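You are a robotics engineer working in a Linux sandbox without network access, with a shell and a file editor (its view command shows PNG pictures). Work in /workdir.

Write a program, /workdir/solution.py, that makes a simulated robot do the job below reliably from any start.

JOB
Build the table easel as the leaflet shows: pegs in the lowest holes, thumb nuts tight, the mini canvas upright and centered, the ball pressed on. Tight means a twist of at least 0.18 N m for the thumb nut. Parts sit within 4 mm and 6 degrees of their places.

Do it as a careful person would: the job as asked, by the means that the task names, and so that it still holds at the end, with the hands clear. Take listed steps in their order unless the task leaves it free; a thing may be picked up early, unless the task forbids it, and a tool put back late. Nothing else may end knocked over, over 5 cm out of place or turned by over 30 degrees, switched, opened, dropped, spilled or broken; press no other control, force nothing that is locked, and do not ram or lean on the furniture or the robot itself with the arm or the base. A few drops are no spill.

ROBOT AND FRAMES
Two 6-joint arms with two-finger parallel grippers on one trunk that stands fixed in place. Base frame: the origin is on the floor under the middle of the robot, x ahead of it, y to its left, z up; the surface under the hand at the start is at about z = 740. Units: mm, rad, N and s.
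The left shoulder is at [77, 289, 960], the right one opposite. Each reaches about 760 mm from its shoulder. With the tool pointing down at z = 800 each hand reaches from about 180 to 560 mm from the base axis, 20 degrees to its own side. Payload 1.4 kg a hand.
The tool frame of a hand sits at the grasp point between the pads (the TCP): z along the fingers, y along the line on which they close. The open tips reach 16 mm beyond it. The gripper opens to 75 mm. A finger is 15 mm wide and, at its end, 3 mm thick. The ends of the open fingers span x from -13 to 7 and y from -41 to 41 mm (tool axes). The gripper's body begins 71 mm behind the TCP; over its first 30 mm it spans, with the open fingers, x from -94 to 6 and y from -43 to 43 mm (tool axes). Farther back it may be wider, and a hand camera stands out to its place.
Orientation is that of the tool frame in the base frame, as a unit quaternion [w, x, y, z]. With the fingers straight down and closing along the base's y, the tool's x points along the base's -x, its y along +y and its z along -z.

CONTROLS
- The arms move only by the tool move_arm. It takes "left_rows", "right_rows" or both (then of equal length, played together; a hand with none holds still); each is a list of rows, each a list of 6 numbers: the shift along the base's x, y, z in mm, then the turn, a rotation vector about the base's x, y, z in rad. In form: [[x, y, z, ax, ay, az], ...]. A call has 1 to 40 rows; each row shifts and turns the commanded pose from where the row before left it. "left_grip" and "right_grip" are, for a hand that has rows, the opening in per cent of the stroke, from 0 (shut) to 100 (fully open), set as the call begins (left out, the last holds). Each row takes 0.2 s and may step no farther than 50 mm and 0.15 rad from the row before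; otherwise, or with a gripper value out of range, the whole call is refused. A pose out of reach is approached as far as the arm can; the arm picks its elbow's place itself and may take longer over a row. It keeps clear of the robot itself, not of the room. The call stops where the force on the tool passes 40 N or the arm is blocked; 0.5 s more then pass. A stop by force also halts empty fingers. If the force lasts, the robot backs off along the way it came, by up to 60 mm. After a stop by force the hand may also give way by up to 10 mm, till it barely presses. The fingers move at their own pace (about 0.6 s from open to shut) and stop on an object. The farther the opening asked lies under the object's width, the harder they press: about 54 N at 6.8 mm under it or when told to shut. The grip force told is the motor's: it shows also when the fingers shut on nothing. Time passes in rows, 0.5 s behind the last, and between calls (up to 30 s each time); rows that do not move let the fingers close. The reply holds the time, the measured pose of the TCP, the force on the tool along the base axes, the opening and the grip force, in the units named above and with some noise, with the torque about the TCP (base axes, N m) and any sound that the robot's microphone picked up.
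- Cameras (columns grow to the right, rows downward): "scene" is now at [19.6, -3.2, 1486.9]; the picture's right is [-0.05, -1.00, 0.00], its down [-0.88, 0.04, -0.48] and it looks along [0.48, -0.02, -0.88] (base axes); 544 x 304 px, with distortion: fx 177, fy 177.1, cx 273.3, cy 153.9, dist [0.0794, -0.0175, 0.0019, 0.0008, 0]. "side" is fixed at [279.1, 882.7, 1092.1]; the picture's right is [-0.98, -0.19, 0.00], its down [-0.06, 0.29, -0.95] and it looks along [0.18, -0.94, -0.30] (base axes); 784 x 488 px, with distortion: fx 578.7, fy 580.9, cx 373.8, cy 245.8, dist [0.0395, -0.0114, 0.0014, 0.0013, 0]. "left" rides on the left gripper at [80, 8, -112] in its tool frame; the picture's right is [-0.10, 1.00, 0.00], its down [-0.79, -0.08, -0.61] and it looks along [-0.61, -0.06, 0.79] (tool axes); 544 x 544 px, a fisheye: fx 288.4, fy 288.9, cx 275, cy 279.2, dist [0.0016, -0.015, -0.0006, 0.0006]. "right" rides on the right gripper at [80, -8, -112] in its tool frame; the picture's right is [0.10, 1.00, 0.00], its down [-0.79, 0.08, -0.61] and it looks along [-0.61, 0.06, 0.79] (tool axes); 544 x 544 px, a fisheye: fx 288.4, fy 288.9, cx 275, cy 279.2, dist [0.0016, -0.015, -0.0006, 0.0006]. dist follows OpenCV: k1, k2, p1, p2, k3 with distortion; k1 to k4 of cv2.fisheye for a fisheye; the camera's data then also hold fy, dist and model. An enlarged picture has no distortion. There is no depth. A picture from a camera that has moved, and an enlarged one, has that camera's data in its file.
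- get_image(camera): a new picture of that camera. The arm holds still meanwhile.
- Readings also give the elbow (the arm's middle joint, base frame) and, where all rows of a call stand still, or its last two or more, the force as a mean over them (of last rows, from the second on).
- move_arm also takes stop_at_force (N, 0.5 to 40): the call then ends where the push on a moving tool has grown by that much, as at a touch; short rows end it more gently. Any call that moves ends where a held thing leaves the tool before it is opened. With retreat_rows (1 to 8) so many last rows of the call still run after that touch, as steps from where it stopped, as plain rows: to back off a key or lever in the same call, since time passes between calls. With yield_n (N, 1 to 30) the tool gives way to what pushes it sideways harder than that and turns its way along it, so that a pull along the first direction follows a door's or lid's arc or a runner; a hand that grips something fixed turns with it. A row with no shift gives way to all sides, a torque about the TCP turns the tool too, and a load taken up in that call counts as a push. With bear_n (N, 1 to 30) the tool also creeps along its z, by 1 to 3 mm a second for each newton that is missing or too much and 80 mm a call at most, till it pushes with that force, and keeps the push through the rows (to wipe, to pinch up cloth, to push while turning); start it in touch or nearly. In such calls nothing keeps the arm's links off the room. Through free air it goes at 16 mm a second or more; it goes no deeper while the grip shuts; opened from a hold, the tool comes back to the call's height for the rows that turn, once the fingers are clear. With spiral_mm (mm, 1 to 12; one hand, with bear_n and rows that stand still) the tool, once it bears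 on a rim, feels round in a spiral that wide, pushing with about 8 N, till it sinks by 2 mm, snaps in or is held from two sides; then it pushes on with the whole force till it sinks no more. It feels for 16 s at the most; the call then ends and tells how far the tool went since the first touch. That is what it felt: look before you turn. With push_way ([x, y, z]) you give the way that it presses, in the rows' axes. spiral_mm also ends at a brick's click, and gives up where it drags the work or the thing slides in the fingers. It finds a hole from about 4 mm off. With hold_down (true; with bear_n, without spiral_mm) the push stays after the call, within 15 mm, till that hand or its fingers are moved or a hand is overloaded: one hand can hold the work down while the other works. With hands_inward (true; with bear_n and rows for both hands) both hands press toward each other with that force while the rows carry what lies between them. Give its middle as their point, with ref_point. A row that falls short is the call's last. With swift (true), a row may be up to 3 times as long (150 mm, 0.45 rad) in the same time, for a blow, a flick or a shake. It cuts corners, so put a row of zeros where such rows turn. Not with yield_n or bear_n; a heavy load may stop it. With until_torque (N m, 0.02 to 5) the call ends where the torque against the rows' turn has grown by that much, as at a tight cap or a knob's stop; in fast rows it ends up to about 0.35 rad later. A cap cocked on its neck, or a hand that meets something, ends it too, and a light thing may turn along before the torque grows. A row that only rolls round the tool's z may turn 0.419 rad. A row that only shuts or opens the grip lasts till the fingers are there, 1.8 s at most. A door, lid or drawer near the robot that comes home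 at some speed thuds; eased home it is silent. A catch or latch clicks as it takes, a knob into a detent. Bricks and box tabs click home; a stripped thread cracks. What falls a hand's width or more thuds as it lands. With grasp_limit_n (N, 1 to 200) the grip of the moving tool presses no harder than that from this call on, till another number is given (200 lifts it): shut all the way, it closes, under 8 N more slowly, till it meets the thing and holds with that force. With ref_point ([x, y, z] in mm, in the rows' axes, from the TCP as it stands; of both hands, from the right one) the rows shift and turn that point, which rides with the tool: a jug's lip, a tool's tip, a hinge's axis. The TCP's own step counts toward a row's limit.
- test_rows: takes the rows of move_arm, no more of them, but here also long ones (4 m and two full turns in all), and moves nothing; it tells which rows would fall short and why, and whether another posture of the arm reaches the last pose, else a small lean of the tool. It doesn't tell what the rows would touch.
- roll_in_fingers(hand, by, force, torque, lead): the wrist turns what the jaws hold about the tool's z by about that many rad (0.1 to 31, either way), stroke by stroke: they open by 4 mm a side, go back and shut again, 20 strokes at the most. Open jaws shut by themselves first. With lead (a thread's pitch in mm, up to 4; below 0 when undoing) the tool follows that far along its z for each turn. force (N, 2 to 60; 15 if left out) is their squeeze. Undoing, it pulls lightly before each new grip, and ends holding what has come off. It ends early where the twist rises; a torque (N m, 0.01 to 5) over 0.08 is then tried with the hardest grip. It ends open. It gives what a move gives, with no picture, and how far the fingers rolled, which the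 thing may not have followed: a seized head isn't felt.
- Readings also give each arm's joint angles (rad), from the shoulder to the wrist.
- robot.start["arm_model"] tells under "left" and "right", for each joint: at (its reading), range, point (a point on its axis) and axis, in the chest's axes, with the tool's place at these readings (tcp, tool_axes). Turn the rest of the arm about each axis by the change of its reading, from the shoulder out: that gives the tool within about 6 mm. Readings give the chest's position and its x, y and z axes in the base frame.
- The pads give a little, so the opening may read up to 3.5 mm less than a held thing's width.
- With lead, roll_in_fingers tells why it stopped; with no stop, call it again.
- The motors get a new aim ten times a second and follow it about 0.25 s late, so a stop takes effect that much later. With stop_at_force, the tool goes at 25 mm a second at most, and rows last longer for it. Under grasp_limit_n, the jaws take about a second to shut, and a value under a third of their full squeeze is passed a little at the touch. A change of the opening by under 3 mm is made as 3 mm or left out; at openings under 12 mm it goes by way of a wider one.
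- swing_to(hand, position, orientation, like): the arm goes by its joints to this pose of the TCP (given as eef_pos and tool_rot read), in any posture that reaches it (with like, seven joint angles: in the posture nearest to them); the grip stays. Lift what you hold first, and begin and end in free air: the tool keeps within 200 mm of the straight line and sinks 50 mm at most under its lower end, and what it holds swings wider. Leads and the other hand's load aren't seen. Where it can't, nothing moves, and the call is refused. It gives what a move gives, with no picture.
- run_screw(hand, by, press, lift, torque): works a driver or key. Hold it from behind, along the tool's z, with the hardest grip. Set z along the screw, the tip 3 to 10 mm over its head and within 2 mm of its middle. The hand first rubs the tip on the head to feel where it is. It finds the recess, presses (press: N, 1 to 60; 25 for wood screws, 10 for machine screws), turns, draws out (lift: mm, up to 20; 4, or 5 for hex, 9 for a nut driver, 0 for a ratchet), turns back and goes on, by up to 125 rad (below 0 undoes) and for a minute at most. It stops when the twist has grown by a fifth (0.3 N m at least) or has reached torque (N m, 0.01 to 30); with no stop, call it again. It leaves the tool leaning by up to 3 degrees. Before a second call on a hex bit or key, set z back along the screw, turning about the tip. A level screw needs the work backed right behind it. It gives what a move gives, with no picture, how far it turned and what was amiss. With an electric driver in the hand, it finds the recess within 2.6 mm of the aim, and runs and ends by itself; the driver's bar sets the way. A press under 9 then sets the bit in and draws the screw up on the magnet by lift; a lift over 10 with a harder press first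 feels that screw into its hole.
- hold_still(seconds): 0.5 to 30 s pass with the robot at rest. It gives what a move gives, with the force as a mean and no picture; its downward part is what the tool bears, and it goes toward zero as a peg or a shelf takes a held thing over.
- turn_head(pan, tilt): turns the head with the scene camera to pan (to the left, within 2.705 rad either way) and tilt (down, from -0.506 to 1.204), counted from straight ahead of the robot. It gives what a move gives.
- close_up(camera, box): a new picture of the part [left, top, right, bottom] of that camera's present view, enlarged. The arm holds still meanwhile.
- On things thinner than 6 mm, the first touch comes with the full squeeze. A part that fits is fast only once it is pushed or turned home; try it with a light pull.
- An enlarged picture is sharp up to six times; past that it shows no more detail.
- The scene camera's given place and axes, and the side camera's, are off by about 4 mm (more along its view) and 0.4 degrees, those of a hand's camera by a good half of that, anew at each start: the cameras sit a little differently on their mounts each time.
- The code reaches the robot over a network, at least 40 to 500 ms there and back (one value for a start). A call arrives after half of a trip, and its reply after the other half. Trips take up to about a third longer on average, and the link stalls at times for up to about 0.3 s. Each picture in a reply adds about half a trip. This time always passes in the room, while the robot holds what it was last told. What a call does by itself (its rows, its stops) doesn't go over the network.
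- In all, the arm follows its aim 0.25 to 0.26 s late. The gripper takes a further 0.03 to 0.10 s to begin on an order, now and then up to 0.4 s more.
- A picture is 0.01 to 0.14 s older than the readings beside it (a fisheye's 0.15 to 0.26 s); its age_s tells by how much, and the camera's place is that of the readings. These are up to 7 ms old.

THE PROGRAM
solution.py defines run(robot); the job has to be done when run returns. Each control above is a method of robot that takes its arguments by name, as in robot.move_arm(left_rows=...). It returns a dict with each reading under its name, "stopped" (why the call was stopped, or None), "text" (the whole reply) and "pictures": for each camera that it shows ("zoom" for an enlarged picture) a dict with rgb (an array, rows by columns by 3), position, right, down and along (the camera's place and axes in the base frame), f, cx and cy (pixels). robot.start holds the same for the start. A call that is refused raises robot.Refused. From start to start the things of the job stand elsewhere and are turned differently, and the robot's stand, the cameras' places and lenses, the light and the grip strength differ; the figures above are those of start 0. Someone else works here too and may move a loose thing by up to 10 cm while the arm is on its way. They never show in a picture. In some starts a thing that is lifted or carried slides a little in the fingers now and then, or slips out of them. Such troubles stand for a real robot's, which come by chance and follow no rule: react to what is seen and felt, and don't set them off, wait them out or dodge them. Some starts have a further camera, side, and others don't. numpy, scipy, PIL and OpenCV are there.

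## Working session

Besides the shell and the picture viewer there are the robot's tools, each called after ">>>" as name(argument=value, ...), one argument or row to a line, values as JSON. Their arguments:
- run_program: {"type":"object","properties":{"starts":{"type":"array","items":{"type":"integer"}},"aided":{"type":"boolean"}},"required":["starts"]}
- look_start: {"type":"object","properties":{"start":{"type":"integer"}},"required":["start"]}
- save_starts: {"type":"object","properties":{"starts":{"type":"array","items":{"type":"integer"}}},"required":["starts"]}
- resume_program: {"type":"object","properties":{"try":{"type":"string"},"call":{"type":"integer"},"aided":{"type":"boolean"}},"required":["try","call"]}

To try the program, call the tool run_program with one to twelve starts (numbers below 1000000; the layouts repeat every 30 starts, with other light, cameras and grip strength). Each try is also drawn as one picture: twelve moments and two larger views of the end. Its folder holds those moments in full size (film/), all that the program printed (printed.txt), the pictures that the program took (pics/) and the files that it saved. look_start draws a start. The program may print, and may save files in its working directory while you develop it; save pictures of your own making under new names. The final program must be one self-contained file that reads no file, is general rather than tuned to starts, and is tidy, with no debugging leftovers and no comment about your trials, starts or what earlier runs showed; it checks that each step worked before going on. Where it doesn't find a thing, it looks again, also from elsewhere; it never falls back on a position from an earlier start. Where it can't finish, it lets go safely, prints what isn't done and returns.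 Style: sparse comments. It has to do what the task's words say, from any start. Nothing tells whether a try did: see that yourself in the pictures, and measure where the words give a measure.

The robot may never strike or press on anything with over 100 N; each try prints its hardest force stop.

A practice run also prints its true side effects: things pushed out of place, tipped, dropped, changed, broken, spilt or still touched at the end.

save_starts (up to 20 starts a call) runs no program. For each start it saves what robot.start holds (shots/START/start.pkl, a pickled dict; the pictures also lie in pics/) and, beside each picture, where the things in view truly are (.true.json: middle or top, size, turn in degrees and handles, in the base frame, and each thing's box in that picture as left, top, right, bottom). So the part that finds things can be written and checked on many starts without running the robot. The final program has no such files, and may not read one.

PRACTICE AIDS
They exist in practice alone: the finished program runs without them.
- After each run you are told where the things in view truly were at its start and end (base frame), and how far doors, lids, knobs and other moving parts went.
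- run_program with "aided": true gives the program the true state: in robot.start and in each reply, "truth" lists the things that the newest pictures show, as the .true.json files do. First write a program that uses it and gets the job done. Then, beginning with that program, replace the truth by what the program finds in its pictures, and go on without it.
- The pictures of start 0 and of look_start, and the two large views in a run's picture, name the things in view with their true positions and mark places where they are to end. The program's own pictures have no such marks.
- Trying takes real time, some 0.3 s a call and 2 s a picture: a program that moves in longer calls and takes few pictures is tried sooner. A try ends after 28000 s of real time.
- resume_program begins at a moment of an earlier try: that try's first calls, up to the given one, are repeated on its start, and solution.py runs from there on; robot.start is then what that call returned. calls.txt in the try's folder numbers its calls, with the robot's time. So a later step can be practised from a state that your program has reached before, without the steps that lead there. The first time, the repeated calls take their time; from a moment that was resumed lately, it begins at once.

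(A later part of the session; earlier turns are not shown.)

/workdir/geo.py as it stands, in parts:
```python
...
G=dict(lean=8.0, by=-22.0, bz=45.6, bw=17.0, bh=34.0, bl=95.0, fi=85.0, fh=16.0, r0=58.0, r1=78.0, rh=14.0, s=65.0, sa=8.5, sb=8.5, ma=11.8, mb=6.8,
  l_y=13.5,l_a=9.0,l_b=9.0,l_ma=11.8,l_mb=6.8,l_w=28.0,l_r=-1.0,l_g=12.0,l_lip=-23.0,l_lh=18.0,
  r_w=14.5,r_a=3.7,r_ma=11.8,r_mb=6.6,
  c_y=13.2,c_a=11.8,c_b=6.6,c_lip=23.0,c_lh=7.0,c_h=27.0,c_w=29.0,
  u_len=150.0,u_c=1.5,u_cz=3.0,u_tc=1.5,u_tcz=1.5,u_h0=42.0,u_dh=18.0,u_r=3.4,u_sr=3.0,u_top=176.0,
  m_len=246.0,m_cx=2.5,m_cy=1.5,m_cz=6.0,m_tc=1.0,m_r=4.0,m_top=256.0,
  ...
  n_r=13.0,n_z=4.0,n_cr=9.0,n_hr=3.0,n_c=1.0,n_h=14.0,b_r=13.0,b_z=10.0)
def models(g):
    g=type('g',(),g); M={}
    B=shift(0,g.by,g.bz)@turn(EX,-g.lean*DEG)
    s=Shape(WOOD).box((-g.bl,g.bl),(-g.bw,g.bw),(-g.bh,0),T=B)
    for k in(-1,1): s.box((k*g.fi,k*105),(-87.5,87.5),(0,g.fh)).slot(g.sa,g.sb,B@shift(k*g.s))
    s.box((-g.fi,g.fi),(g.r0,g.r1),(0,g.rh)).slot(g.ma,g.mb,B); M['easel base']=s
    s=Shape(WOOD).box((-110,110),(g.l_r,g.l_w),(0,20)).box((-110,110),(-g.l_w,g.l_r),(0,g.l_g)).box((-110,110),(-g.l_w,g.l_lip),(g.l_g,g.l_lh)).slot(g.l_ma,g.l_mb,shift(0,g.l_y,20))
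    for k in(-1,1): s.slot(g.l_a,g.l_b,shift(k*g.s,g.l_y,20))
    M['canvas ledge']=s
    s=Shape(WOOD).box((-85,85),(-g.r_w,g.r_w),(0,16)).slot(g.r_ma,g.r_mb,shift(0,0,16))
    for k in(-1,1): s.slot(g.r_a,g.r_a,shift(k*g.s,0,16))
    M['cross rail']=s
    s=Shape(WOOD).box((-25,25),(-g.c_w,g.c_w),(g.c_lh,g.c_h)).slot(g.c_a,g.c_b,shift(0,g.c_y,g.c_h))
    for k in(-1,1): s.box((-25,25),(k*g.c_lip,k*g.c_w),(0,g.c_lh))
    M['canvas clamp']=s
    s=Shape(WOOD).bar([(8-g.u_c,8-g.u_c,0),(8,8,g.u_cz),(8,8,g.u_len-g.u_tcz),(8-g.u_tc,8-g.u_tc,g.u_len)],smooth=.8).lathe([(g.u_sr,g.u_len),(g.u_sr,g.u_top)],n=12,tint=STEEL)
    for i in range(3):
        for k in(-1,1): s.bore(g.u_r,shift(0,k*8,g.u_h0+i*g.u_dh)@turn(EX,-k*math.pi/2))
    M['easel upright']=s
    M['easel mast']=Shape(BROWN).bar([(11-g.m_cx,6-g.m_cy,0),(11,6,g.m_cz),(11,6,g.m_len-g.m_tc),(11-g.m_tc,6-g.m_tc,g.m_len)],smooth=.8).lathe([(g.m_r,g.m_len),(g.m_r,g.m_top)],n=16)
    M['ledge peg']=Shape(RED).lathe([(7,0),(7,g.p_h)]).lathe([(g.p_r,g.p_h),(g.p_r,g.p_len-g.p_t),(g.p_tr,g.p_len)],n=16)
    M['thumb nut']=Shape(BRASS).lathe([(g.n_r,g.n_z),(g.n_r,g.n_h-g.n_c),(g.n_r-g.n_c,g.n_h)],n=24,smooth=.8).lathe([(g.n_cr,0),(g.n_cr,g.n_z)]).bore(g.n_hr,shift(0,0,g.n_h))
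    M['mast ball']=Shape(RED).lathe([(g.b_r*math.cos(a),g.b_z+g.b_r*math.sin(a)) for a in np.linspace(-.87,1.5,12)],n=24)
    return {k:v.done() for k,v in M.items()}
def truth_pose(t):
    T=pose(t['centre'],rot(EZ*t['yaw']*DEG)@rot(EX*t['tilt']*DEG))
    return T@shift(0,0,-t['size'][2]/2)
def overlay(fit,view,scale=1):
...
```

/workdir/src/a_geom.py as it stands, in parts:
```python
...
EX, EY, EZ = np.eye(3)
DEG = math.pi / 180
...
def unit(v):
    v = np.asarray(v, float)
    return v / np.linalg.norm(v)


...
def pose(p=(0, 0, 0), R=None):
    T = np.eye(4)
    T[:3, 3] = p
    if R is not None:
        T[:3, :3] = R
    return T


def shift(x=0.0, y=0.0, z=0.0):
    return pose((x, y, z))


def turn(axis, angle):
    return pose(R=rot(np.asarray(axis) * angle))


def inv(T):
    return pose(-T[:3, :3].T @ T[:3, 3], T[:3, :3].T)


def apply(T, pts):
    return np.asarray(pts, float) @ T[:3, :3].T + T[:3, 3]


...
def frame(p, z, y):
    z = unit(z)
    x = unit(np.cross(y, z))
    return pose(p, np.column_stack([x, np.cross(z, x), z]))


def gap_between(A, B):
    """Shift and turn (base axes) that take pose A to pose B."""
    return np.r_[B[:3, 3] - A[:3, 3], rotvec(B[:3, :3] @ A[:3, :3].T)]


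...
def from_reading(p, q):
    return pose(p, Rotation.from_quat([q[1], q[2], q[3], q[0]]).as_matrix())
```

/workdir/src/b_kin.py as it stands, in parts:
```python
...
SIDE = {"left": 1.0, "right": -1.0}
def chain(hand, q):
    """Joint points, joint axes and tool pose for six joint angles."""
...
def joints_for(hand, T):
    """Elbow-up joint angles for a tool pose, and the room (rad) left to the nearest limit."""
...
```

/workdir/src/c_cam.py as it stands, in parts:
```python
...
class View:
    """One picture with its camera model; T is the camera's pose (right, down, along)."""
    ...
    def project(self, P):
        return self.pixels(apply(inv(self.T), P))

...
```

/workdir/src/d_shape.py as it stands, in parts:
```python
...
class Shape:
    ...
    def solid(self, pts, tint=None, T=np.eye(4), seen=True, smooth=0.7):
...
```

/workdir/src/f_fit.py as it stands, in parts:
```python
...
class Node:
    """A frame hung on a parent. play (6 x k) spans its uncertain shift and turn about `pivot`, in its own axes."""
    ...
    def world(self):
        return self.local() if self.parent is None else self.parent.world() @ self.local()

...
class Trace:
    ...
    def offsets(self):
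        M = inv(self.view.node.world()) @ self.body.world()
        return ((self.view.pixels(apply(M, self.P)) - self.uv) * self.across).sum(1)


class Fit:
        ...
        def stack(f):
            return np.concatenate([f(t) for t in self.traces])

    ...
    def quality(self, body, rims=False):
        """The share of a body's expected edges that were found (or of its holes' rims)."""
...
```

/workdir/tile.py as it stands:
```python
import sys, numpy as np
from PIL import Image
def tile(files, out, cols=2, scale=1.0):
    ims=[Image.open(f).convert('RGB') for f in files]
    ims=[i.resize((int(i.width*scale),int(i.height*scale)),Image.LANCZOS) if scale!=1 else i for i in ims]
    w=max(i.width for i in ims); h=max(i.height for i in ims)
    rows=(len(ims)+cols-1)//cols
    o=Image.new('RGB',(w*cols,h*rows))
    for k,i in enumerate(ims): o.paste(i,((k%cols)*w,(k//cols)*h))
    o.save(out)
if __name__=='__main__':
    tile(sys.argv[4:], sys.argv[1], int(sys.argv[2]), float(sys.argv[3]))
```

View /workdir/tmp/a.png

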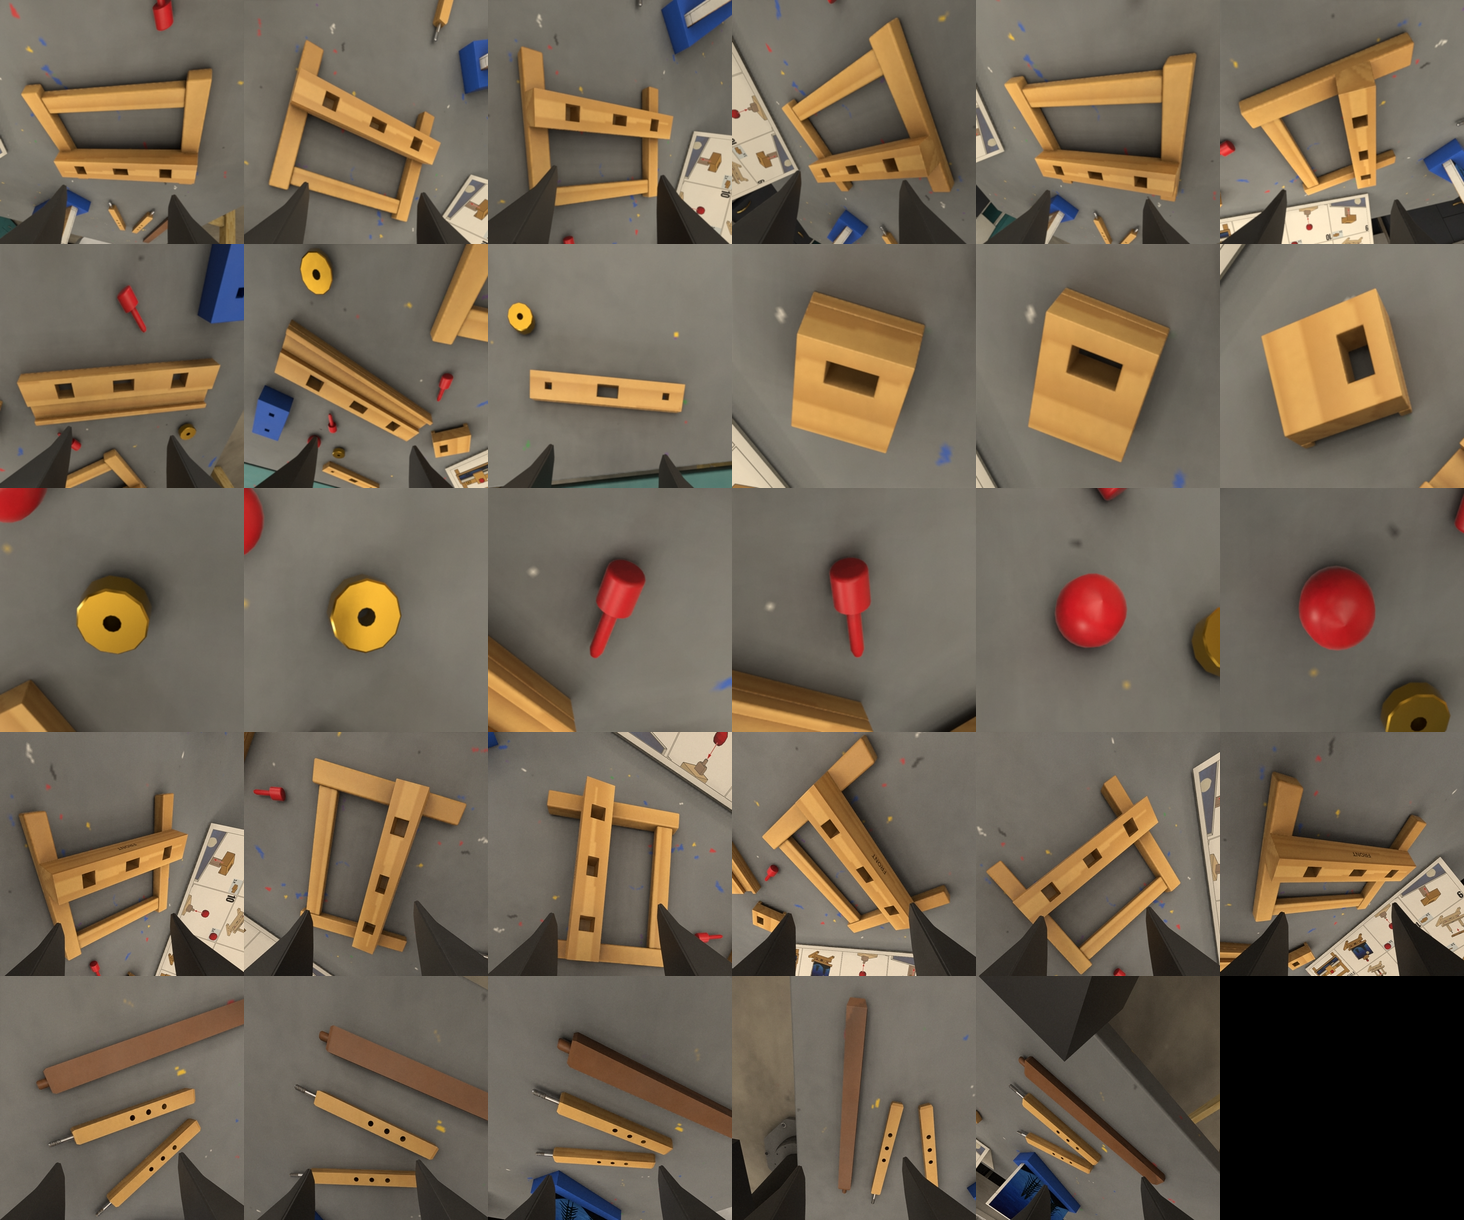

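```bash
cd /workdir; cat > t_geo.py <<'EOF'
import pickle,sys,time,json,os
for f in ('a_geom','b_kin','c_cam','d_shape','f_fit'): exec(open(f'src/{f}.py').read())
exec(open('geo.py').read())
np.set_printoptions(precision=2,suppress=True,linewidth=160)
if os.path.exists('geo.json'): G.update(json.load(open('geo.json')))
truth,out,mount=pickle.load(open('runs/006_start3/views.pkl','rb'))
jobs=[]
for o in out:
    t=[t for t in truth if t['name']==o['name']][0]
    jobs.append(dict(name=o['name'],t=t,pic=o['pics'][-1],tool=from_reading(o['r'][o['hand']+'_eef_pos'],o['r'][o['hand']+'_tool_rot']),o=o))
for s in (0,2):
    for c,t,p in pickle.load(open(f'runs/005_start{s}/zooms.pkl','rb')):
        if t['name'] in models(G): jobs.append(dict(name=t['name'],t=t,pic=p,tool=None))
def run_fits(M,first):
    for j in jobs:
        if first:
            v=j['v']=View(j['pic'])
            if j['tool'] is None: j['tn']=v.node=Node(v.T,play=[4,4,4,.4,.4,.4])
            else:
                j['tn']=Node(j['tool'],play=[5,5,5,2.5,2.5,2.5]); v.node=Node(inv(j['tool'])@v.T,j['tn'])
        j['b']=b=Node(truth_pose(j['t']),shape=M[j['name']])
        if first: Fit([j['v']],[b],reach=18,rounds=2)
        j['fit']=Fit([j['v']],[b],reach=4 if first else 2.5,rounds=3 if first else 2)
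def update():
    M=models(G); keys=list(G)
    Mk=[models({**G,k:G[k]+0.01}) for k in keys]
    H=np.eye(len(keys))/4; g=np.zeros(len(keys))
    for j in jobs:
        f=j['fit']; t=f.traces[0]; b=j['b']; sh=b.shape
        if f.quality(b)<.35: continue
        off=t.offsets(); r=t.at-off[:,None]; p=t.score*np.exp(-.5*(r/np.maximum(1.2,.4*t.scale)[:,None])**2)
        k=p.argmax(1); r=r[np.arange(len(k)),k]; w=p.max(1)*t.worth*np.minimum(1,t.pace/t.scale/3)/np.maximum(.5,.15*t.scale)**2
        P0=t.P.copy(); J=[]
        for m in Mk:
            V=m[j['name']].verts; e=sh.edges[t.edge]
            t.P=V[e[:,0]]+(V[e[:,1]]-V[e[:,0]])*t.part[:,None]; J.append((t.offsets()-off)/.01)
        t.P=P0; n=j['tn']; Jx=[]
        for i in range(6):
            n.x[i]+=1e-3; Jx.append((t.offsets()-off)*1e3); n.x[i]-=1e-3
        J=np.array(J).T; Jx=np.array(Jx).T
        A=(Jx.T*w)@Jx+np.eye(6); Bm=(J.T*w)@Jx
        H+=(J.T*w)@J-Bm@np.linalg.solve(A,Bm.T); g+=(J.T*w)@r-Bm@np.linalg.solve(A,(Jx.T*w)@r-n.x)
    d=np.linalg.solve(H,g); sd=np.sqrt(np.diag(np.linalg.inv(H)))
    for k,x in zip(keys,d):
        if k not in('p_len','u_top','m_top','n_h','c_h'): G[k]+=float(np.clip(x,-1,1))
    return dict(zip(keys,sd))
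if __name__=='__main__':
    t0=time.time(); run_fits(models(G),True); print(time.time()-t0)
    for it in range(int(sys.argv[1])):
        sd=update(); run_fits(models(G),False)
    print(' '.join(f'{k}={G[k]:.2f}({sd[k]:.2f})' for k in G)); json.dump(G,open('geo_new.json','w'))
    for i,j in enumerate(jobs):
        n=j['tn']; d=gap_between(n.T,n.world())
        print(i,j['name'],j['o']['hand'] if 'o' in j else '', 'q %.2f'%j['fit'].quality(j['b']),d[:3],d[3:]/DEG)
        cv2.imwrite(f'tmp/o{i:02d}.png',overlay(j['fit'],j['v'])[...,::-1])
EOF
python3 t_geo.py 6
```

```text
3.624945640563965
lean=10.02(0.05) by=-22.61(0.02) bz=41.15(0.03) bw=17.06(0.01) bh=29.83(0.03) bl=95.07(0.11) fi=83.29(0.02) fh=14.42(0.03) r0=58.05(0.03) r1=79.54(0.03) rh=11.77(0.04) s=65.07(0.02) sa=8.23(0.03) sb=8.24(0.03) ma=11.24(0.05) mb=6.27(0.03) l_y=13.90(0.05) l_a=8.93(0.04) l_b=8.75(0.05) l_ma=11.94(0.07) l_mb=6.91(0.06) l_w=28.06(0.03) l_r=-1.08(0.05) l_g=11.81(0.04) l_lip=-22.11(0.05) l_lh=18.90(0.04) r_w=14.47(0.02) r_a=3.68(0.04) r_ma=11.85(0.06) r_mb=6.70(0.05) c_y=12.98(0.03) c_a=11.68(0.03) c_b=6.58(0.02) c_lip=23.21(0.08) c_lh=7.15(0.08) c_h=27.00(0.05) c_w=28.96(0.03) u_len=148.42(0.23) u_c=1.52(0.06) u_cz=3.14(0.17) u_tc=1.21(0.05) u_tcz=3.36(0.21) u_h0=41.86(0.13) u_dh=19.91(0.06) u_r=2.99(0.03) u_sr=2.81(0.03) u_top=176.00(0.30) m_len=247.41(0.47) m_cx=2.88(0.08) m_cy=2.55(0.06) m_cz=7.11(0.24) m_tc=1.62(0.07) m_r=3.89(0.06) m_top=256.00(0.49) p_h=13.47(0.27) p_r=2.86(0.06) p_t=2.46(0.35) p_tr=1.39(0.20) p_len=38.00(0.42) n_r=12.67(0.05) n_z=4.32(0.16) n_cr=7.78(0.22) n_hr=3.24(0.04) n_c=0.65(0.03) n_h=14.00(0.14) b_r=12.97(0.05) b_z=7.84(1.72)
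0 easel base right q 0.88 [-1.33 -0.12 -3.93] [-0.54 -0.38 -0.27]
1 easel base right q 0.94 [ 0.21  1.24 -5.07] [-0.33 -0.43 -0.25]
2 easel base right q 0.83 [ 1.54 -1.08 -4.01] [-0.48 -0.38 -0.58]
3 easel base right q 0.92 [-0.15  0.67 -5.85] [-0.53 -0.43 -0.43]
4 easel base right q 0.91 [-1.24  0.18 -4.05] [-0.67 -0.43 -0.33]
5 easel base right q 0.90 [ 0.02  1.32 -3.74] [-0.62 -0.36 -0.37]
6 canvas ledge right q 0.95 [-0.02  2.98  0.38] [-0.92 -0.83  0.58]
7 canvas ledge right q 0.99 [ 1.45  2.27 -0.85] [-0.6  -0.67  0.34]
8 cross rail right q 0.99 [ 1.73 -0.71  0.17] [-0.46 -0.67 -0.3 ]
9 canvas clamp right q 0.99 [-1.12 -0.06  1.99] [-0.73  0.07 -0.14]
10 canvas clamp right q 0.99 [-0.74  1.17  0.79] [-0.77 -0.01 -0.12]
11 canvas clamp right q 0.98 [-1.36 -0.15 -0.97] [-0.37 -0.33  0.04]
12 thumb nut right q 0.91 [1.62 1.18 1.55] [ 0.58 -0.56  0.19]
13 thumb nut right q 0.86 [ 1.9  -0.54 -0.3 ] [ 0.29 -0.49 -0.26]
14 ledge peg right q 0.37 [-3.02  0.71  2.27] [-1.16  0.08 -0.58]
15 ledge peg right q 0.38 [-2.6   0.76  2.32] [-1.5  -0.42 -0.54]
16 mast ball right q 0.80 [ 0.99 -0.85  1.15] [-0.31 -0.27 -0.51]
17 mast ball right q 0.88 [0.69 0.17 0.79] [ 0.08 -0.62  0.17]
18 easel base left q 0.90 [ 1.94 -2.1  -6.53] [-0.46  0.07 -0.27]
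19 easel base left q 0.92 [ 1.31  4.94 -5.55] [-1.08 -0.5  -0.09]
20 easel base left q 0.86 [ -2.01  -1.58 -10.7 ] [-0.7  -0.31 -0.49]
21 easel base left q 0.94 [ 3.64  0.78 -4.18] [-0.64 -0.76 -0.43]
22 easel base left q 0.93 [  1.12  -2.78 -11.08] [-0.82 -0.22  0.09]
23 easel base left q 0.91 [ 2.31 -1.83 -3.14] [-0.39 -0.19 -0.7 ]
24 easel upright left q 0.94 [ 3.03  2.58 -5.66] [-1.37 -1.22  0.51]
25 easel upright left q 0.93 [ 3.15  4.74 -7.14] [-0.77 -1.71  0.48]
26 easel upright left q 0.94 [ 2.43  4.19 -0.11] [-0.91 -1.1  -0.09]
27 easel mast left q 0.98 [-5.15 -7.72 -2.73] [-0.48 -5.2   0.47]
28 easel mast left q 0.98 [ 1.99  3.38 -0.67] [-0.14 -1.72  0.37]
29 easel base  q 0.74 [-5.85  0.19  1.93] [ 0.3  -0.16  0.14]
30 easel upright  q 0.97 [ 0.88 -0.06  0.01] [-0.02  0.08 -0.21]
31 ledge peg  q 0.35 [0.78 0.67 1.1 ] [-0.12 -0.12  0.01]
32 canvas ledge  q 0.86 [  0.2    6.35 -11.86] [-0.58 -0.18 -0.2 ]
33 cross rail  q 0.97 [-1.17  6.14  3.43] [ 0.    0.08 -0.12]
34 easel mast  q 0.97 [ 1.74  3.16 -2.56] [-0.35 -0.17 -0.48]
35 canvas clamp  q 0.86 [-3.67  6.83  3.12] [ 0.01  0.02 -0.01]
36 thumb nut  q 0.92 [-0.8   1.91  0.97] [-0.05  0.08 -0.09]
37 mast ball  q 0.76 [-0.75 -1.77 -0.74] [ 0.1   0.07 -0.11]
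38 easel base  q 0.96 [ 5.01 -0.17 -5.77] [ 0.12  0.47 -0.26]
39 easel upright  q 0.91 [ 3.66  3.4  -6.88] [-0.02  0.24 -0.43]
40 canvas ledge  q 0.99 [ 3.75 -5.33 -2.07] [ 0.56  0.17 -0.33]
41 easel base  q 0.66 [ 1.01 -2.07 -1.55] [-0.32  0.18  0.02]
42 easel upright  q 0.91 [1.38 2.27 0.87] [-0.31  0.03  0.08]
43 ledge peg  q 0.24 [-0.82 -0.27  0.15] [0.03 0.04 0.06]
44 canvas ledge  q 0.82 [  3.59  -4.29 -10.82] [0.48 0.08 0.25]
45 cross rail  q 0.95 [-0.2   2.16  1.81] [-0.32  0.31 -0.14]
46 easel mast  q 0.91 [-8.33 -0.52 -4.2 ] [-0.07  0.27 -0.45]
47 canvas clamp  q 0.89 [-1.94 -1.71  2.73] [-0.38  0.19 -0.29]
48 thumb nut  q 0.92 [ 0.08 -1.03  0.87] [-0.26  0.14 -0.01]
49 mast ball  q 0.76 [ 0.19  0.7  -2.64] [-0.24  0.07  0.  ]
50 easel base  q 0.93 [ 3.73 -0.52 -2.56] [-0.21  0.31 -0.31]
51 easel upright  q 0.17 [ 0.83 -2.66  1.25] [-0.2  -0.18 -0.07]
52 canvas ledge  q 0.97 [ 0.93 -3.23 -1.62] [-0.26  0.1   0.11]
```

```bash
cd /workdir; python3 tile.py tmp/a.png 3 1 tmp/o05.png tmp/o14.png tmp/o26.png tmp/o38.png tmp/o29.png tmp/o12.png; python3 -c "
from PIL import Image
im=Image.new('RGB',(1632,1032))
for f,p in (('05',(0,0)),('14',(544,0)),('26',(1088,0)),('38',(0,544)),('29',(790,544))): im.paste(Image.open(f'tmp/o{f}.png'),p)
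im.save('tmp/a.png')"
```

```text
(no output)
```

View /workdir/tmp/a.png

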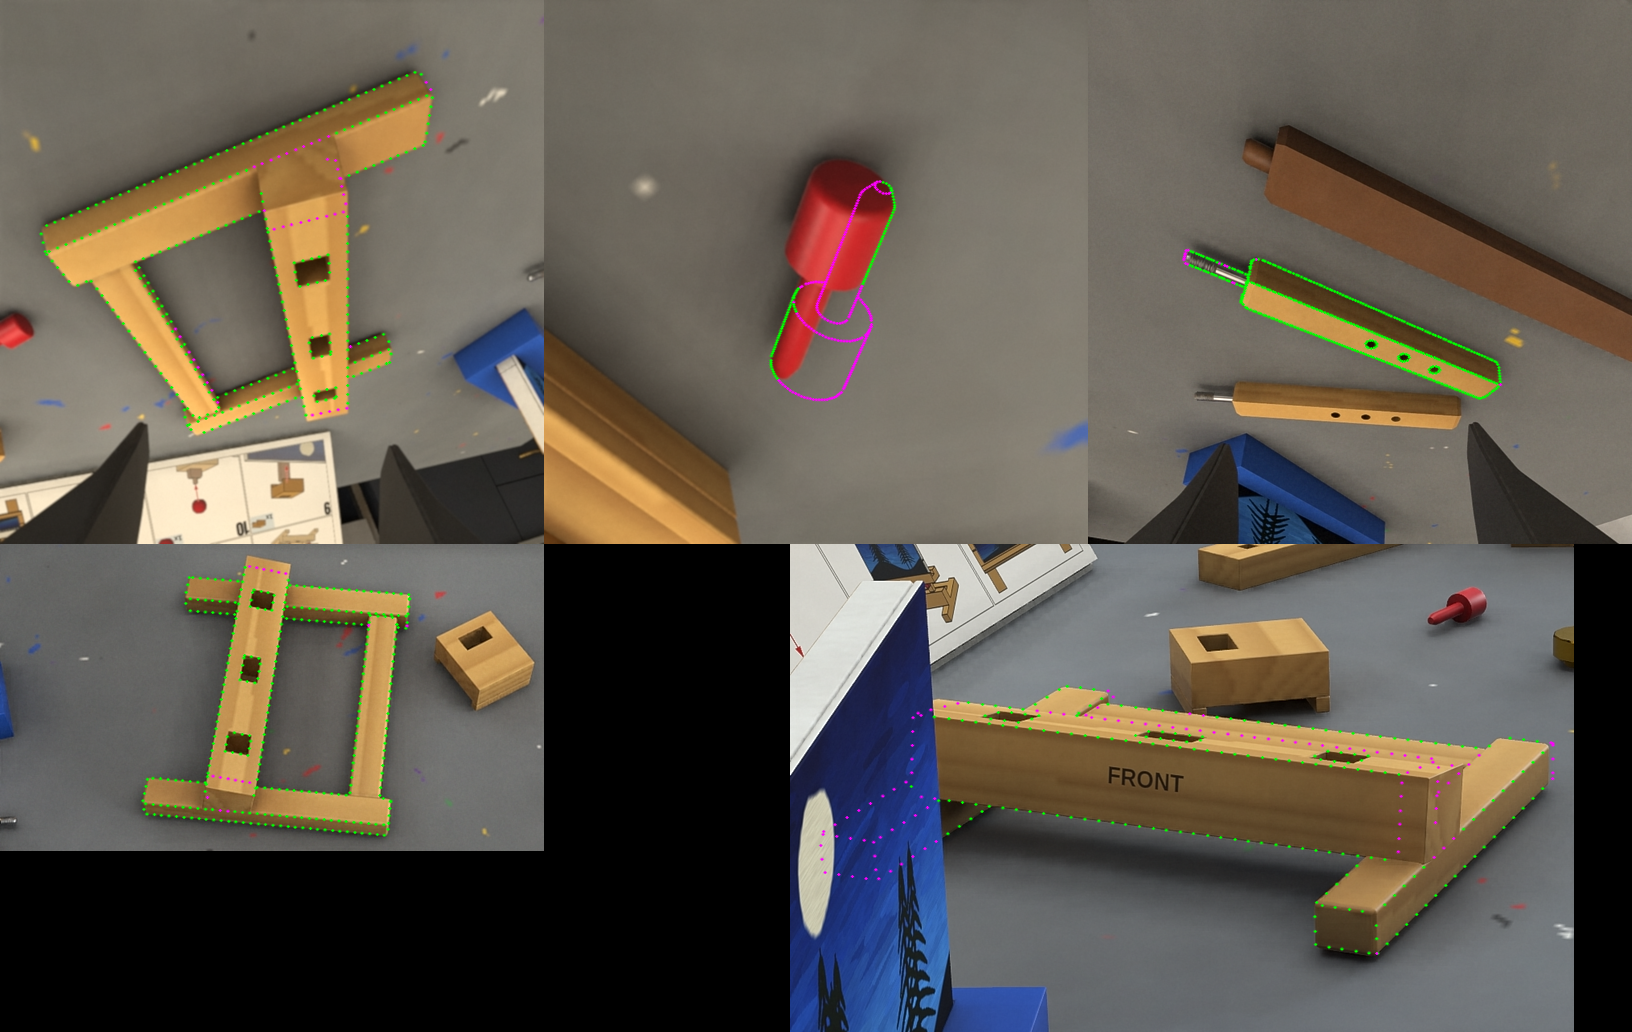

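```bash
cd /workdir; python3 - <<'EOF'
import json
g=json.load(open('geo_new.json'))
g.update(bl=103.5,bz=45.0,fh=18.5,rh=15.5,f0=3.0,r00=4.0,fo=105.,fl=87.5,fc=0.8,p_h=16.,b_z=10.,u_len=148.,u_top=176.,p_t=3.,p_tr=1.8,p_r=2.9)
json.dump(g,open('geo.json','w'))
s=open('geo.py').read()
s=s.replace("G=dict(","G=dict(f0=3.,r00=4.,fo=105.,fl=87.5,fc=.8,")
s=s.replace("s.box((k*g.fi,k*105),(-87.5,87.5),(0,g.fh)).slot","s.solid(rbox((k*g.fi,k*g.fo),(-g.fl,g.fl),(g.f0,g.fh),g.fc),smooth=.5).slot")
s=s.replace("s.box((-g.fi,g.fi),(g.r0,g.r1),(0,g.rh))","s.solid(rbox((-g.fi,g.fi),(g.r0,g.r1),(g.r00,g.rh),g.fc),smooth=.5)")
s=s.replace("def models(g):","""def rbox(xs,ys,zs,c):
    m=np.array([sum(xs),sum(ys),sum(zs)])/2
    return [np.array(p)-np.sign(p-m)*c*(1-e) for p in [np.array((x,y,z)) for x in xs for y in ys for z in zs] for e in np.eye(3)]
def models(g):""")
s=s.replace("    return T@shift(0,0,-t['size'][2]/2)","    if t['name']=='ledge peg': T=T@turn(EX,math.pi)\n    return T@shift(0,0,-t['size'][2]/2)")
open('geo.py','w').write(s)
s=open('t_geo.py').read()
s=s.replace("'c_h'):","'c_h','bz','fc','b_z'):")
open('t_geo.py','w').write(s)
EOF
python3 t_geo.py 6 | head -26
```

```text
3.5894124507904053
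f0=3.77(0.72) r00=5.51(0.72) fo=104.92(0.07) fl=87.31(0.07) fc=0.80(0.04) lean=9.88(0.04) by=-22.67(0.03) bz=45.00(0.71) bw=17.04(0.02) bh=29.77(0.04) bl=105.06(0.07) fi=83.35(0.06) fh=20.60(0.72) r0=57.72(0.05) r1=79.37(0.06) rh=18.48(0.72) s=65.09(0.03) sa=8.22(0.03) sb=8.24(0.03) ma=11.21(0.05) mb=6.27(0.03) l_y=13.89(0.05) l_a=8.94(0.04) l_b=8.66(0.05) l_ma=11.91(0.07) l_mb=6.85(0.06) l_w=27.95(0.03) l_r=-0.75(0.05) l_g=11.90(0.04) l_lip=-22.06(0.04) l_lh=19.60(0.04) r_w=14.47(0.02) r_a=3.68(0.04) r_ma=11.86(0.06) r_mb=6.70(0.05) c_y=12.98(0.03) c_a=11.68(0.03) c_b=6.58(0.02) c_lip=23.20(0.08) c_lh=7.15(0.08) c_h=27.00(0.05) c_w=28.96(0.03) u_len=148.40(0.23) u_c=1.52(0.06) u_cz=3.13(0.17) u_tc=1.21(0.05) u_tcz=3.37(0.21) u_h0=41.86(0.13) u_dh=19.91(0.06) u_r=2.99(0.03) u_sr=2.81(0.03) u_top=176.00(0.30) m_len=247.43(0.47) m_cx=2.88(0.08) m_cy=2.55(0.06) m_cz=7.08(0.25) m_tc=1.64(0.07) m_r=3.88(0.06) m_top=256.00(0.49) p_h=13.17(0.11) p_r=2.74(0.03) p_t=3.06(0.33) p_tr=1.67(0.09) p_len=38.00(0.23) n_r=12.68(0.05) n_z=4.22(0.12) n_cr=7.66(0.14) n_hr=3.24(0.04) n_c=0.65(0.03) n_h=14.00(0.10) b_r=12.95(0.05) b_z=10.00(1.72)
0 easel base right q 0.94 [-3.99  3.49  1.25] [-1.51 -1.16 -0.52]
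1 easel base right q 0.94 [-1.65  1.63 -1.54] [-0.37 -1.02 -0.4 ]
2 easel base right q 0.83 [ 0.98 -0.66 -0.43] [-0.58 -0.79 -0.61]
3 easel base right q 0.94 [-0.44  1.79 -2.4 ] [-0.81 -0.84 -0.5 ]
4 easel base right q 0.95 [-2.98  3.04  0.  ] [-1.53 -1.14 -0.51]
5 easel base right q 0.87 [0.26 0.97 1.13] [-0.54 -0.31 -0.34]
6 canvas ledge right q 0.96 [-0.09  2.3   0.47] [-0.55 -0.87  0.56]
7 canvas ledge right q 0.99 [ 1.44 -0.03  0.24] [ 0.35 -0.66  0.33]
8 cross rail right q 0.99 [ 1.73 -0.71  0.18] [-0.46 -0.67 -0.3 ]
9 canvas clamp right q 0.99 [-1.11 -0.05  2.  ] [-0.74  0.07 -0.14]
10 canvas clamp right q 0.99 [-0.74  1.19  0.78] [-0.77 -0.01 -0.13]
11 canvas clamp right q 0.98 [-1.36 -0.15 -1.  ] [-0.37 -0.33  0.04]
12 thumb nut right q 0.90 [1.32 1.12 2.12] [ 0.68 -0.46  0.69]
13 thumb nut right q 0.86 [ 2.49 -0.37 -0.16] [ 0.18 -0.25 -0.06]
14 ledge peg right q 0.95 [-2.35  4.12  0.9 ] [-1.11 -1.17 -0.48]
15 ledge peg right q 0.95 [-1.8   3.58  1.11] [-1.16 -1.17 -0.27]
16 mast ball right q 0.79 [ 0.9  -1.17  2.56] [-0.08 -0.38 -0.53]
17 mast ball right q 0.88 [0.69 0.02 2.58] [ 0.14 -0.69  0.13]
18 easel base left q 0.94 [ 1.33 -1.08 -2.85] [-0.9  -0.36 -0.27]
19 easel base left q 0.97 [ 0.96  5.29 -0.95] [-1.24 -0.63 -0.1 ]
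20 easel base left q 0.86 [-2.61 -1.48 -6.58] [-0.78 -0.66 -0.48]
21 easel base left q 0.96 [ 2.71  2.71 -0.38] [-1.25 -1.06 -0.47]
22 easel base left q 0.95 [ 0.69 -2.7  -6.59] [-0.86 -0.42  0.07]
23 easel base left q 0.93 [1.73 0.32 1.3 ] [-1.07 -0.39 -0.93]
```

```bash
cd /workdir; cp geo_new.json geo.json
cat > exp4.py <<'EOF'

import pickle
def run(robot):
    st=dict(robot.start)
    cmd={h:from_reading(st[h+'_eef_pos'],st[h+'_tool_rot']) for h in SIDE}
    def goq(h,T,**kw):
        q0=joints_for(h,cmd[h])[0]; q1,room=joints_for(h,T); print(q1,room)
        n=int(np.abs(q1-q0).max()/0.07)+2; rows=[]
        for i in range(1,n+1):
            Ti=chain(h,q0+(q1-q0)*i/n)[2]; rows.append(list(gap_between(cmd[h],Ti))); cmd[h]=Ti
        while rows:
            r=robot.move_arm(**{h+'_rows':rows[:40]},**kw); rows=rows[40:]
        return robot.hold_still(seconds=1)
    side=View(st['pictures']['side']); out=[]
    goq('right',chain('right',np.array([-0.7,0,1.5,1.4,1.57,0]))[2])
    p=np.array([400,150,880.])
    w=side.T[:3,3]-p; w[2]=0; w=unit(w); u=np.cross(w,EZ)
    for y,g in ((w,100),(u,100),(-u,30),(u,0)):
        r=goq('left',frame(p,-EZ,y),left_grip=g)
        m=side.project(p+(0,0,100)); k=np.array([784,488])/3.0/2
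        z=robot.close_up(camera='side',box=[int(x) for x in np.r_[m-k,m+k]])['pictures']['zoom']
        m=side.project(p+(0,0,25)); k=np.array([784,488])/7/2
        z2=robot.close_up(camera='side',box=[int(x) for x in np.r_[m-k,m+k]])['pictures']['zoom']
        hp=robot.get_image(camera='left')['pictures']['left']
        hz=robot.close_up(camera='left',box=[175,180,375,380])['pictures']['zoom']
        out.append((r,z,z2,hp,hz))
    pickle.dump(out,open('grip.pkl','wb'))
EOF
cat src/a_geom.py src/b_kin.py src/c_cam.py exp4.py > solution.py
```

```text
(no output)
```

>>> run_program(
  starts=[0],
)

```text
start 0: the program ran to its end; ended at 42 s after 28 calls; force stops 0; side effects: none; picture: runs/007_start0/film.png
truly, at the start (base frame, mm): easel base middle [558.0, 5.0, 764.0], turned 171.0 degrees; easel upright middle [430.0, 271.0, 748.0], turned 2.0 degrees; ledge peg middle [523.0, -274.0, 747.0], turned -21.0 degrees; easel upright middle [465.0, 286.0, 748.0], turned 0.0 degrees; ledge peg middle [379.0, -59.0, 747.0], turned 47.0 degrees; canvas ledge middle [422.0, -468.0, 750.0], turned 13.0 degrees; cross rail middle [606.0, -391.0, 748.0], turned -120.0 degrees; easel mast middle [350.0, 283.0, 746.0], turned 9.0 degrees; mini canvas middle [553.0, 322.0, 821.0], turned -78.0 degrees; canvas clamp middle [585.0, -148.0, 753.0], turned -62.0 degrees; thumb nut middle [455.0, -226.0, 747.0], turned 110.0 degrees; thumb nut middle [311.0, -239.0, 747.0], turned -123.0 degrees; mast ball middle [330.0, 52.0, 751.0], turned 50.0 degrees; peg holder middle [360.0, -350.0, 755.0], turned -90.0 degrees; canvas holder middle [553.0, 322.0, 755.0], turned -78.0 degrees
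truly, at the end (base frame, mm): easel base middle [558.0, 5.0, 764.0], turned 171.0 degrees; easel upright middle [430.0, 271.0, 748.0], turned 2.0 degrees; ledge peg middle [523.0, -274.0, 747.0], turned -21.0 degrees; easel upright middle [465.0, 286.0, 748.0], turned 0.0 degrees; ledge peg middle [379.0, -59.0, 747.0], turned 47.0 degrees; canvas ledge middle [422.0, -468.0, 750.0], turned 13.0 degrees; cross rail middle [606.0, -391.0, 748.0], turned -120.0 degrees; easel mast middle [350.0, 283.0, 746.0], turned 9.0 degrees; mini canvas middle [553.0, 322.0, 821.0], turned -78.0 degrees; canvas clamp middle [585.0, -148.0, 753.0], turned -62.0 degrees; thumb nut middle [455.0, -226.0, 747.0], turned 110.0 degrees; thumb nut middle [311.0, -239.0, 747.0], turned -123.0 degrees; mast ball middle [330.0, 52.0, 751.0], turned 50.0 degrees; canvas holder middle [553.0, 322.0, 755.0], turned -78.0 degrees; peg holder middle [360.0, -350.0, 755.0], turned -90.0 degrees; wine charm box middle [380.0, -790.0, 753.0], turned -82.0 degrees
[-7.00000000e-01  4.44089210e-16  1.50000000e+00  1.40000000e+00
  1.57000000e+00 -6.79466964e-17] 0.13499999999999956
[0.35661205 0.57836903 1.47550045 1.08772318 1.57079633 0.52014465] 0.4472768187619629
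[ 0.50829602  0.53329213  1.54630638  1.06199414  1.57079633 -0.89896771] 0.47300586281882584
[0.30991912 0.35859966 1.80372305 0.97926994 1.57079633 2.04424804] 0.014751956669670552
[ 0.50829602  0.53329213  1.54630638  1.06199414  1.57079633 -0.89896771] 0.47300586281882584
```

```bash
cd /workdir; cat > t_grip.py <<'EOF'
import pickle,sys,time,json,os
for f in ('a_geom','b_kin','c_cam'): exec(open(f'src/{f}.py').read())
out=pickle.load(open('runs/007_start0/grip.pkl','rb'))
def rect(r,z,plane,lo,hi,s):
    T=from_reading(r['left_eef_pos'],r['left_tool_rot']); v=View(z)
    a=np.arange(lo[0],hi[0],1/s); b=np.arange(lo[1],hi[1],1/s); A,B=np.meshgrid(a,b)
    P=np.stack([A,A*0+plane[1],B],-1) if plane[0]=='y' else np.stack([A*0+plane[1],A,B],-1)
    uv=v.project(apply(T,P.reshape(-1,3))).reshape(*A.shape,2).astype(np.float32)
    im=cv2.remap(v.rgb,uv,None,cv2.INTER_CUBIC); im=(255*(im/255.)**.6).astype(np.uint8)
    g=20 if s<4 else 10
    for x in range(-300,300,g):
        X=int((x-lo[0])*s); Y=int((x-lo[1])*s)
        im[::3,X:X+1][...]=(255,255,0) if 0<=X else im[::3,X:X+1]; im[Y:Y+1,::3][...]=(255,255,0) if 0<=Y else im[Y:Y+1,::3]
        cv2.putText(im,str(x),(X+1,10),0,.35,(255,0,0)); cv2.putText(im,str(x),(0,Y-1),0,.35,(255,0,0))
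    return im[...,::-1]
cv2.imwrite('tmp/g0.png',rect(out[0][0],out[0][1],('y',0),(-130,-250),(130,30),2.4))
cv2.imwrite('tmp/g1.png',rect(out[1][0],out[1][1],('x',0),(-130,-250),(130,30),2.4))
cv2.imwrite('tmp/g2.png',rect(out[0][0],out[0][2],('y',38),(-100,-90),(24,25),5))
cv2.imwrite('tmp/g3.png',rect(out[2][0],out[2][2],('x',0),(-62,-90),(62,25),5))
print([o[0]['left_finger_gap'] for o in out])
EOF
python3 t_grip.py; python3 tile.py tmp/a.png 2 1 tmp/g[0-3].png;  python3 tile.py tmp/b.png 3 .8 runs/007_start0/pics/*left.png runs/007_start0/pics/0[12][39]_zoom.png; ls runs/007_start0/pics | grep png | tr '\n' ' '
```

```text
[75.0, 75.0, 22.1, 0.0]
000_left.png 000_right.png 000_scene.png 000_side.png 006_zoom.png 007_zoom.png 008_left.png 009_zoom.png 013_zoom.png 014_zoom.png 015_left.png 016_zoom.png 021_zoom.png 022_zoom.png 023_left.png 024_zoom.png 029_zoom.png 030_zoom.png 031_left.png 032_zoom.png 
```

View /workdir/tmp/a.png

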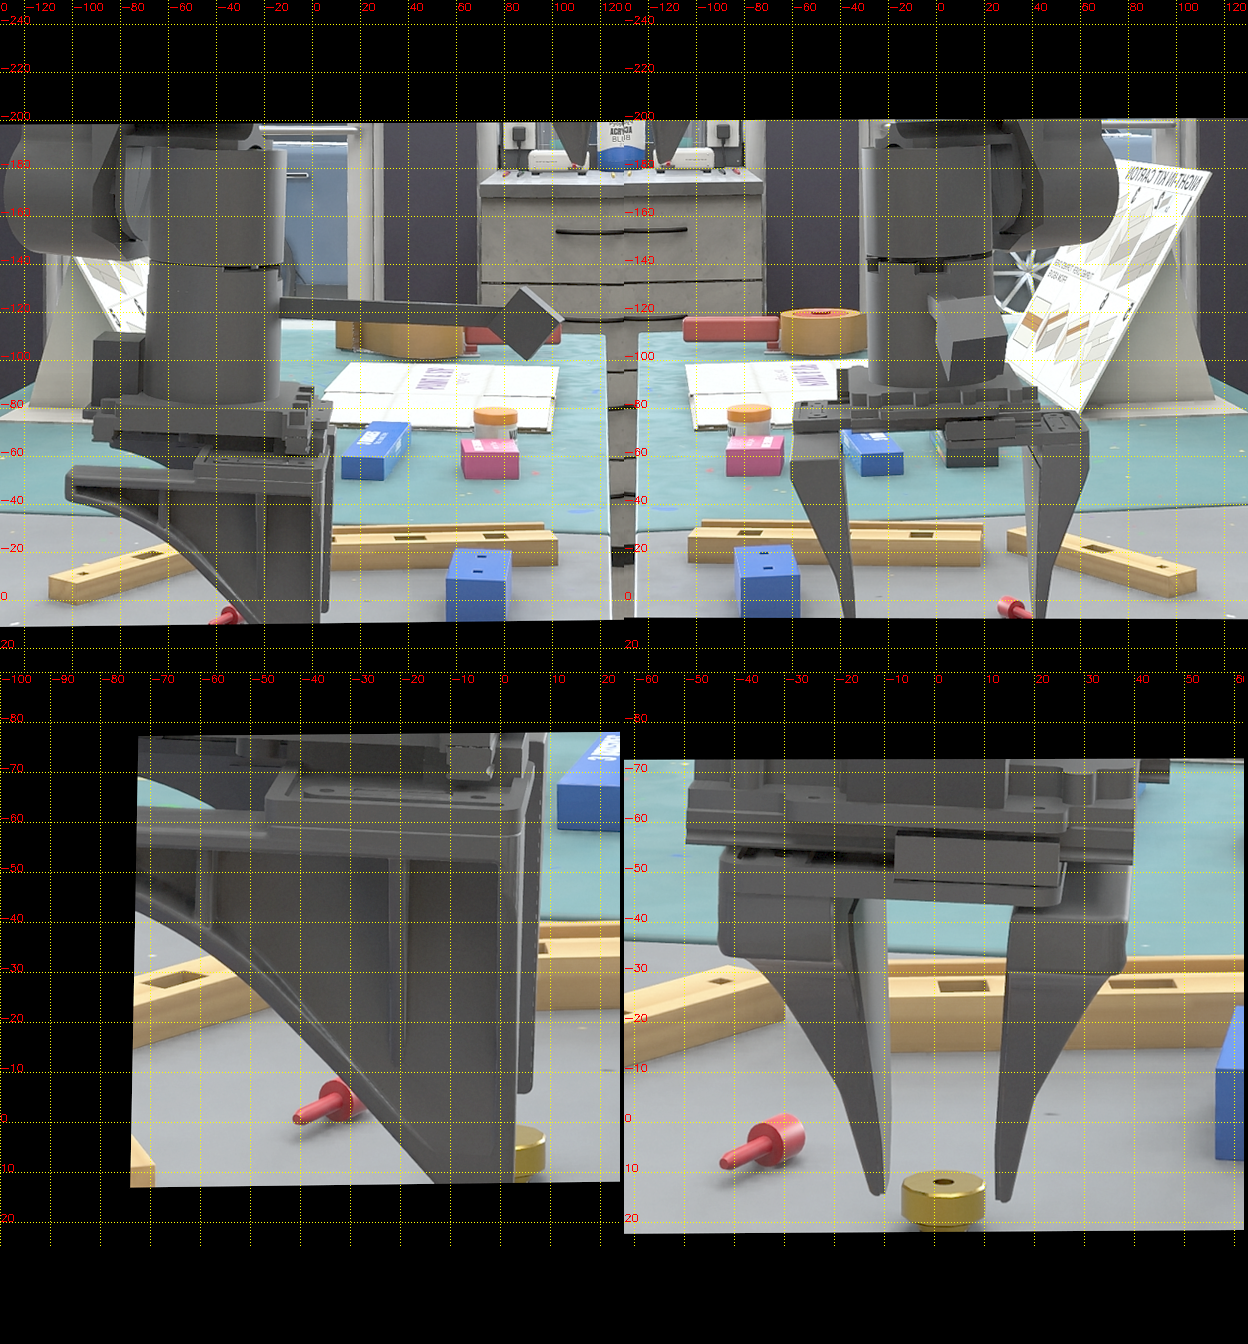

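```bash
cd /workdir; cat > t_grip2.py <<'EOF'
import pickle,sys,time,json,os
for f in ('a_geom','b_kin','c_cam'): exec(open(f'src/{f}.py').read())
out=pickle.load(open('runs/007_start0/grip.pkl','rb'))
ims=[]
for r,z,z2,hp,hz in (out[1],out[2],out[3]):
    T=from_reading(r['left_eef_pos'],r['left_tool_rot']); g=r['left_finger_gap']/2
    for p in (hp,hz):
        v=View(p); im=(255*(v.rgb/255.)**.6).astype(np.uint8)
        for s in(-1,1):
            pts=[(-8,s*g,16),(6,s*g,16),(6,s*g,-57),(6,s*(g+24),-57),(6,s*(g+24),-48),(6,s*(g+8),-7),(6,s*(g+3),16),(6,s*g,16),(-8,s*g,16),(-52,s*g,-37),(-94,s*g,-57)]
            for a,b in zip(pts,pts[1:]):
                uv=v.project(apply(T,np.linspace(a,b,14)))
                for u in uv: cv2.circle(im,tuple(int(c) for c in u.round()),1,(0,255,0),-1)
        ims.append(im)
print(inv(T)@View(hp).T)
cv2.imwrite('tmp/a.png',np.vstack([np.hstack(ims[0::2]),np.hstack(ims[1::2])])[...,::-1])
EOF
python3 t_grip2.py
```

```text
[[-9.49847214e-02 -7.86321848e-01 -6.10471830e-01  8.07025903e+01]
 [ 9.95478585e-01 -7.53590176e-02 -5.78221835e-02  8.07720808e+00]
 [-5.37711225e-04 -6.13203857e-01  7.89924516e-01 -1.11716877e+02]
 [ 0.00000000e+00  0.00000000e+00  0.00000000e+00  1.00000000e+00]]
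```

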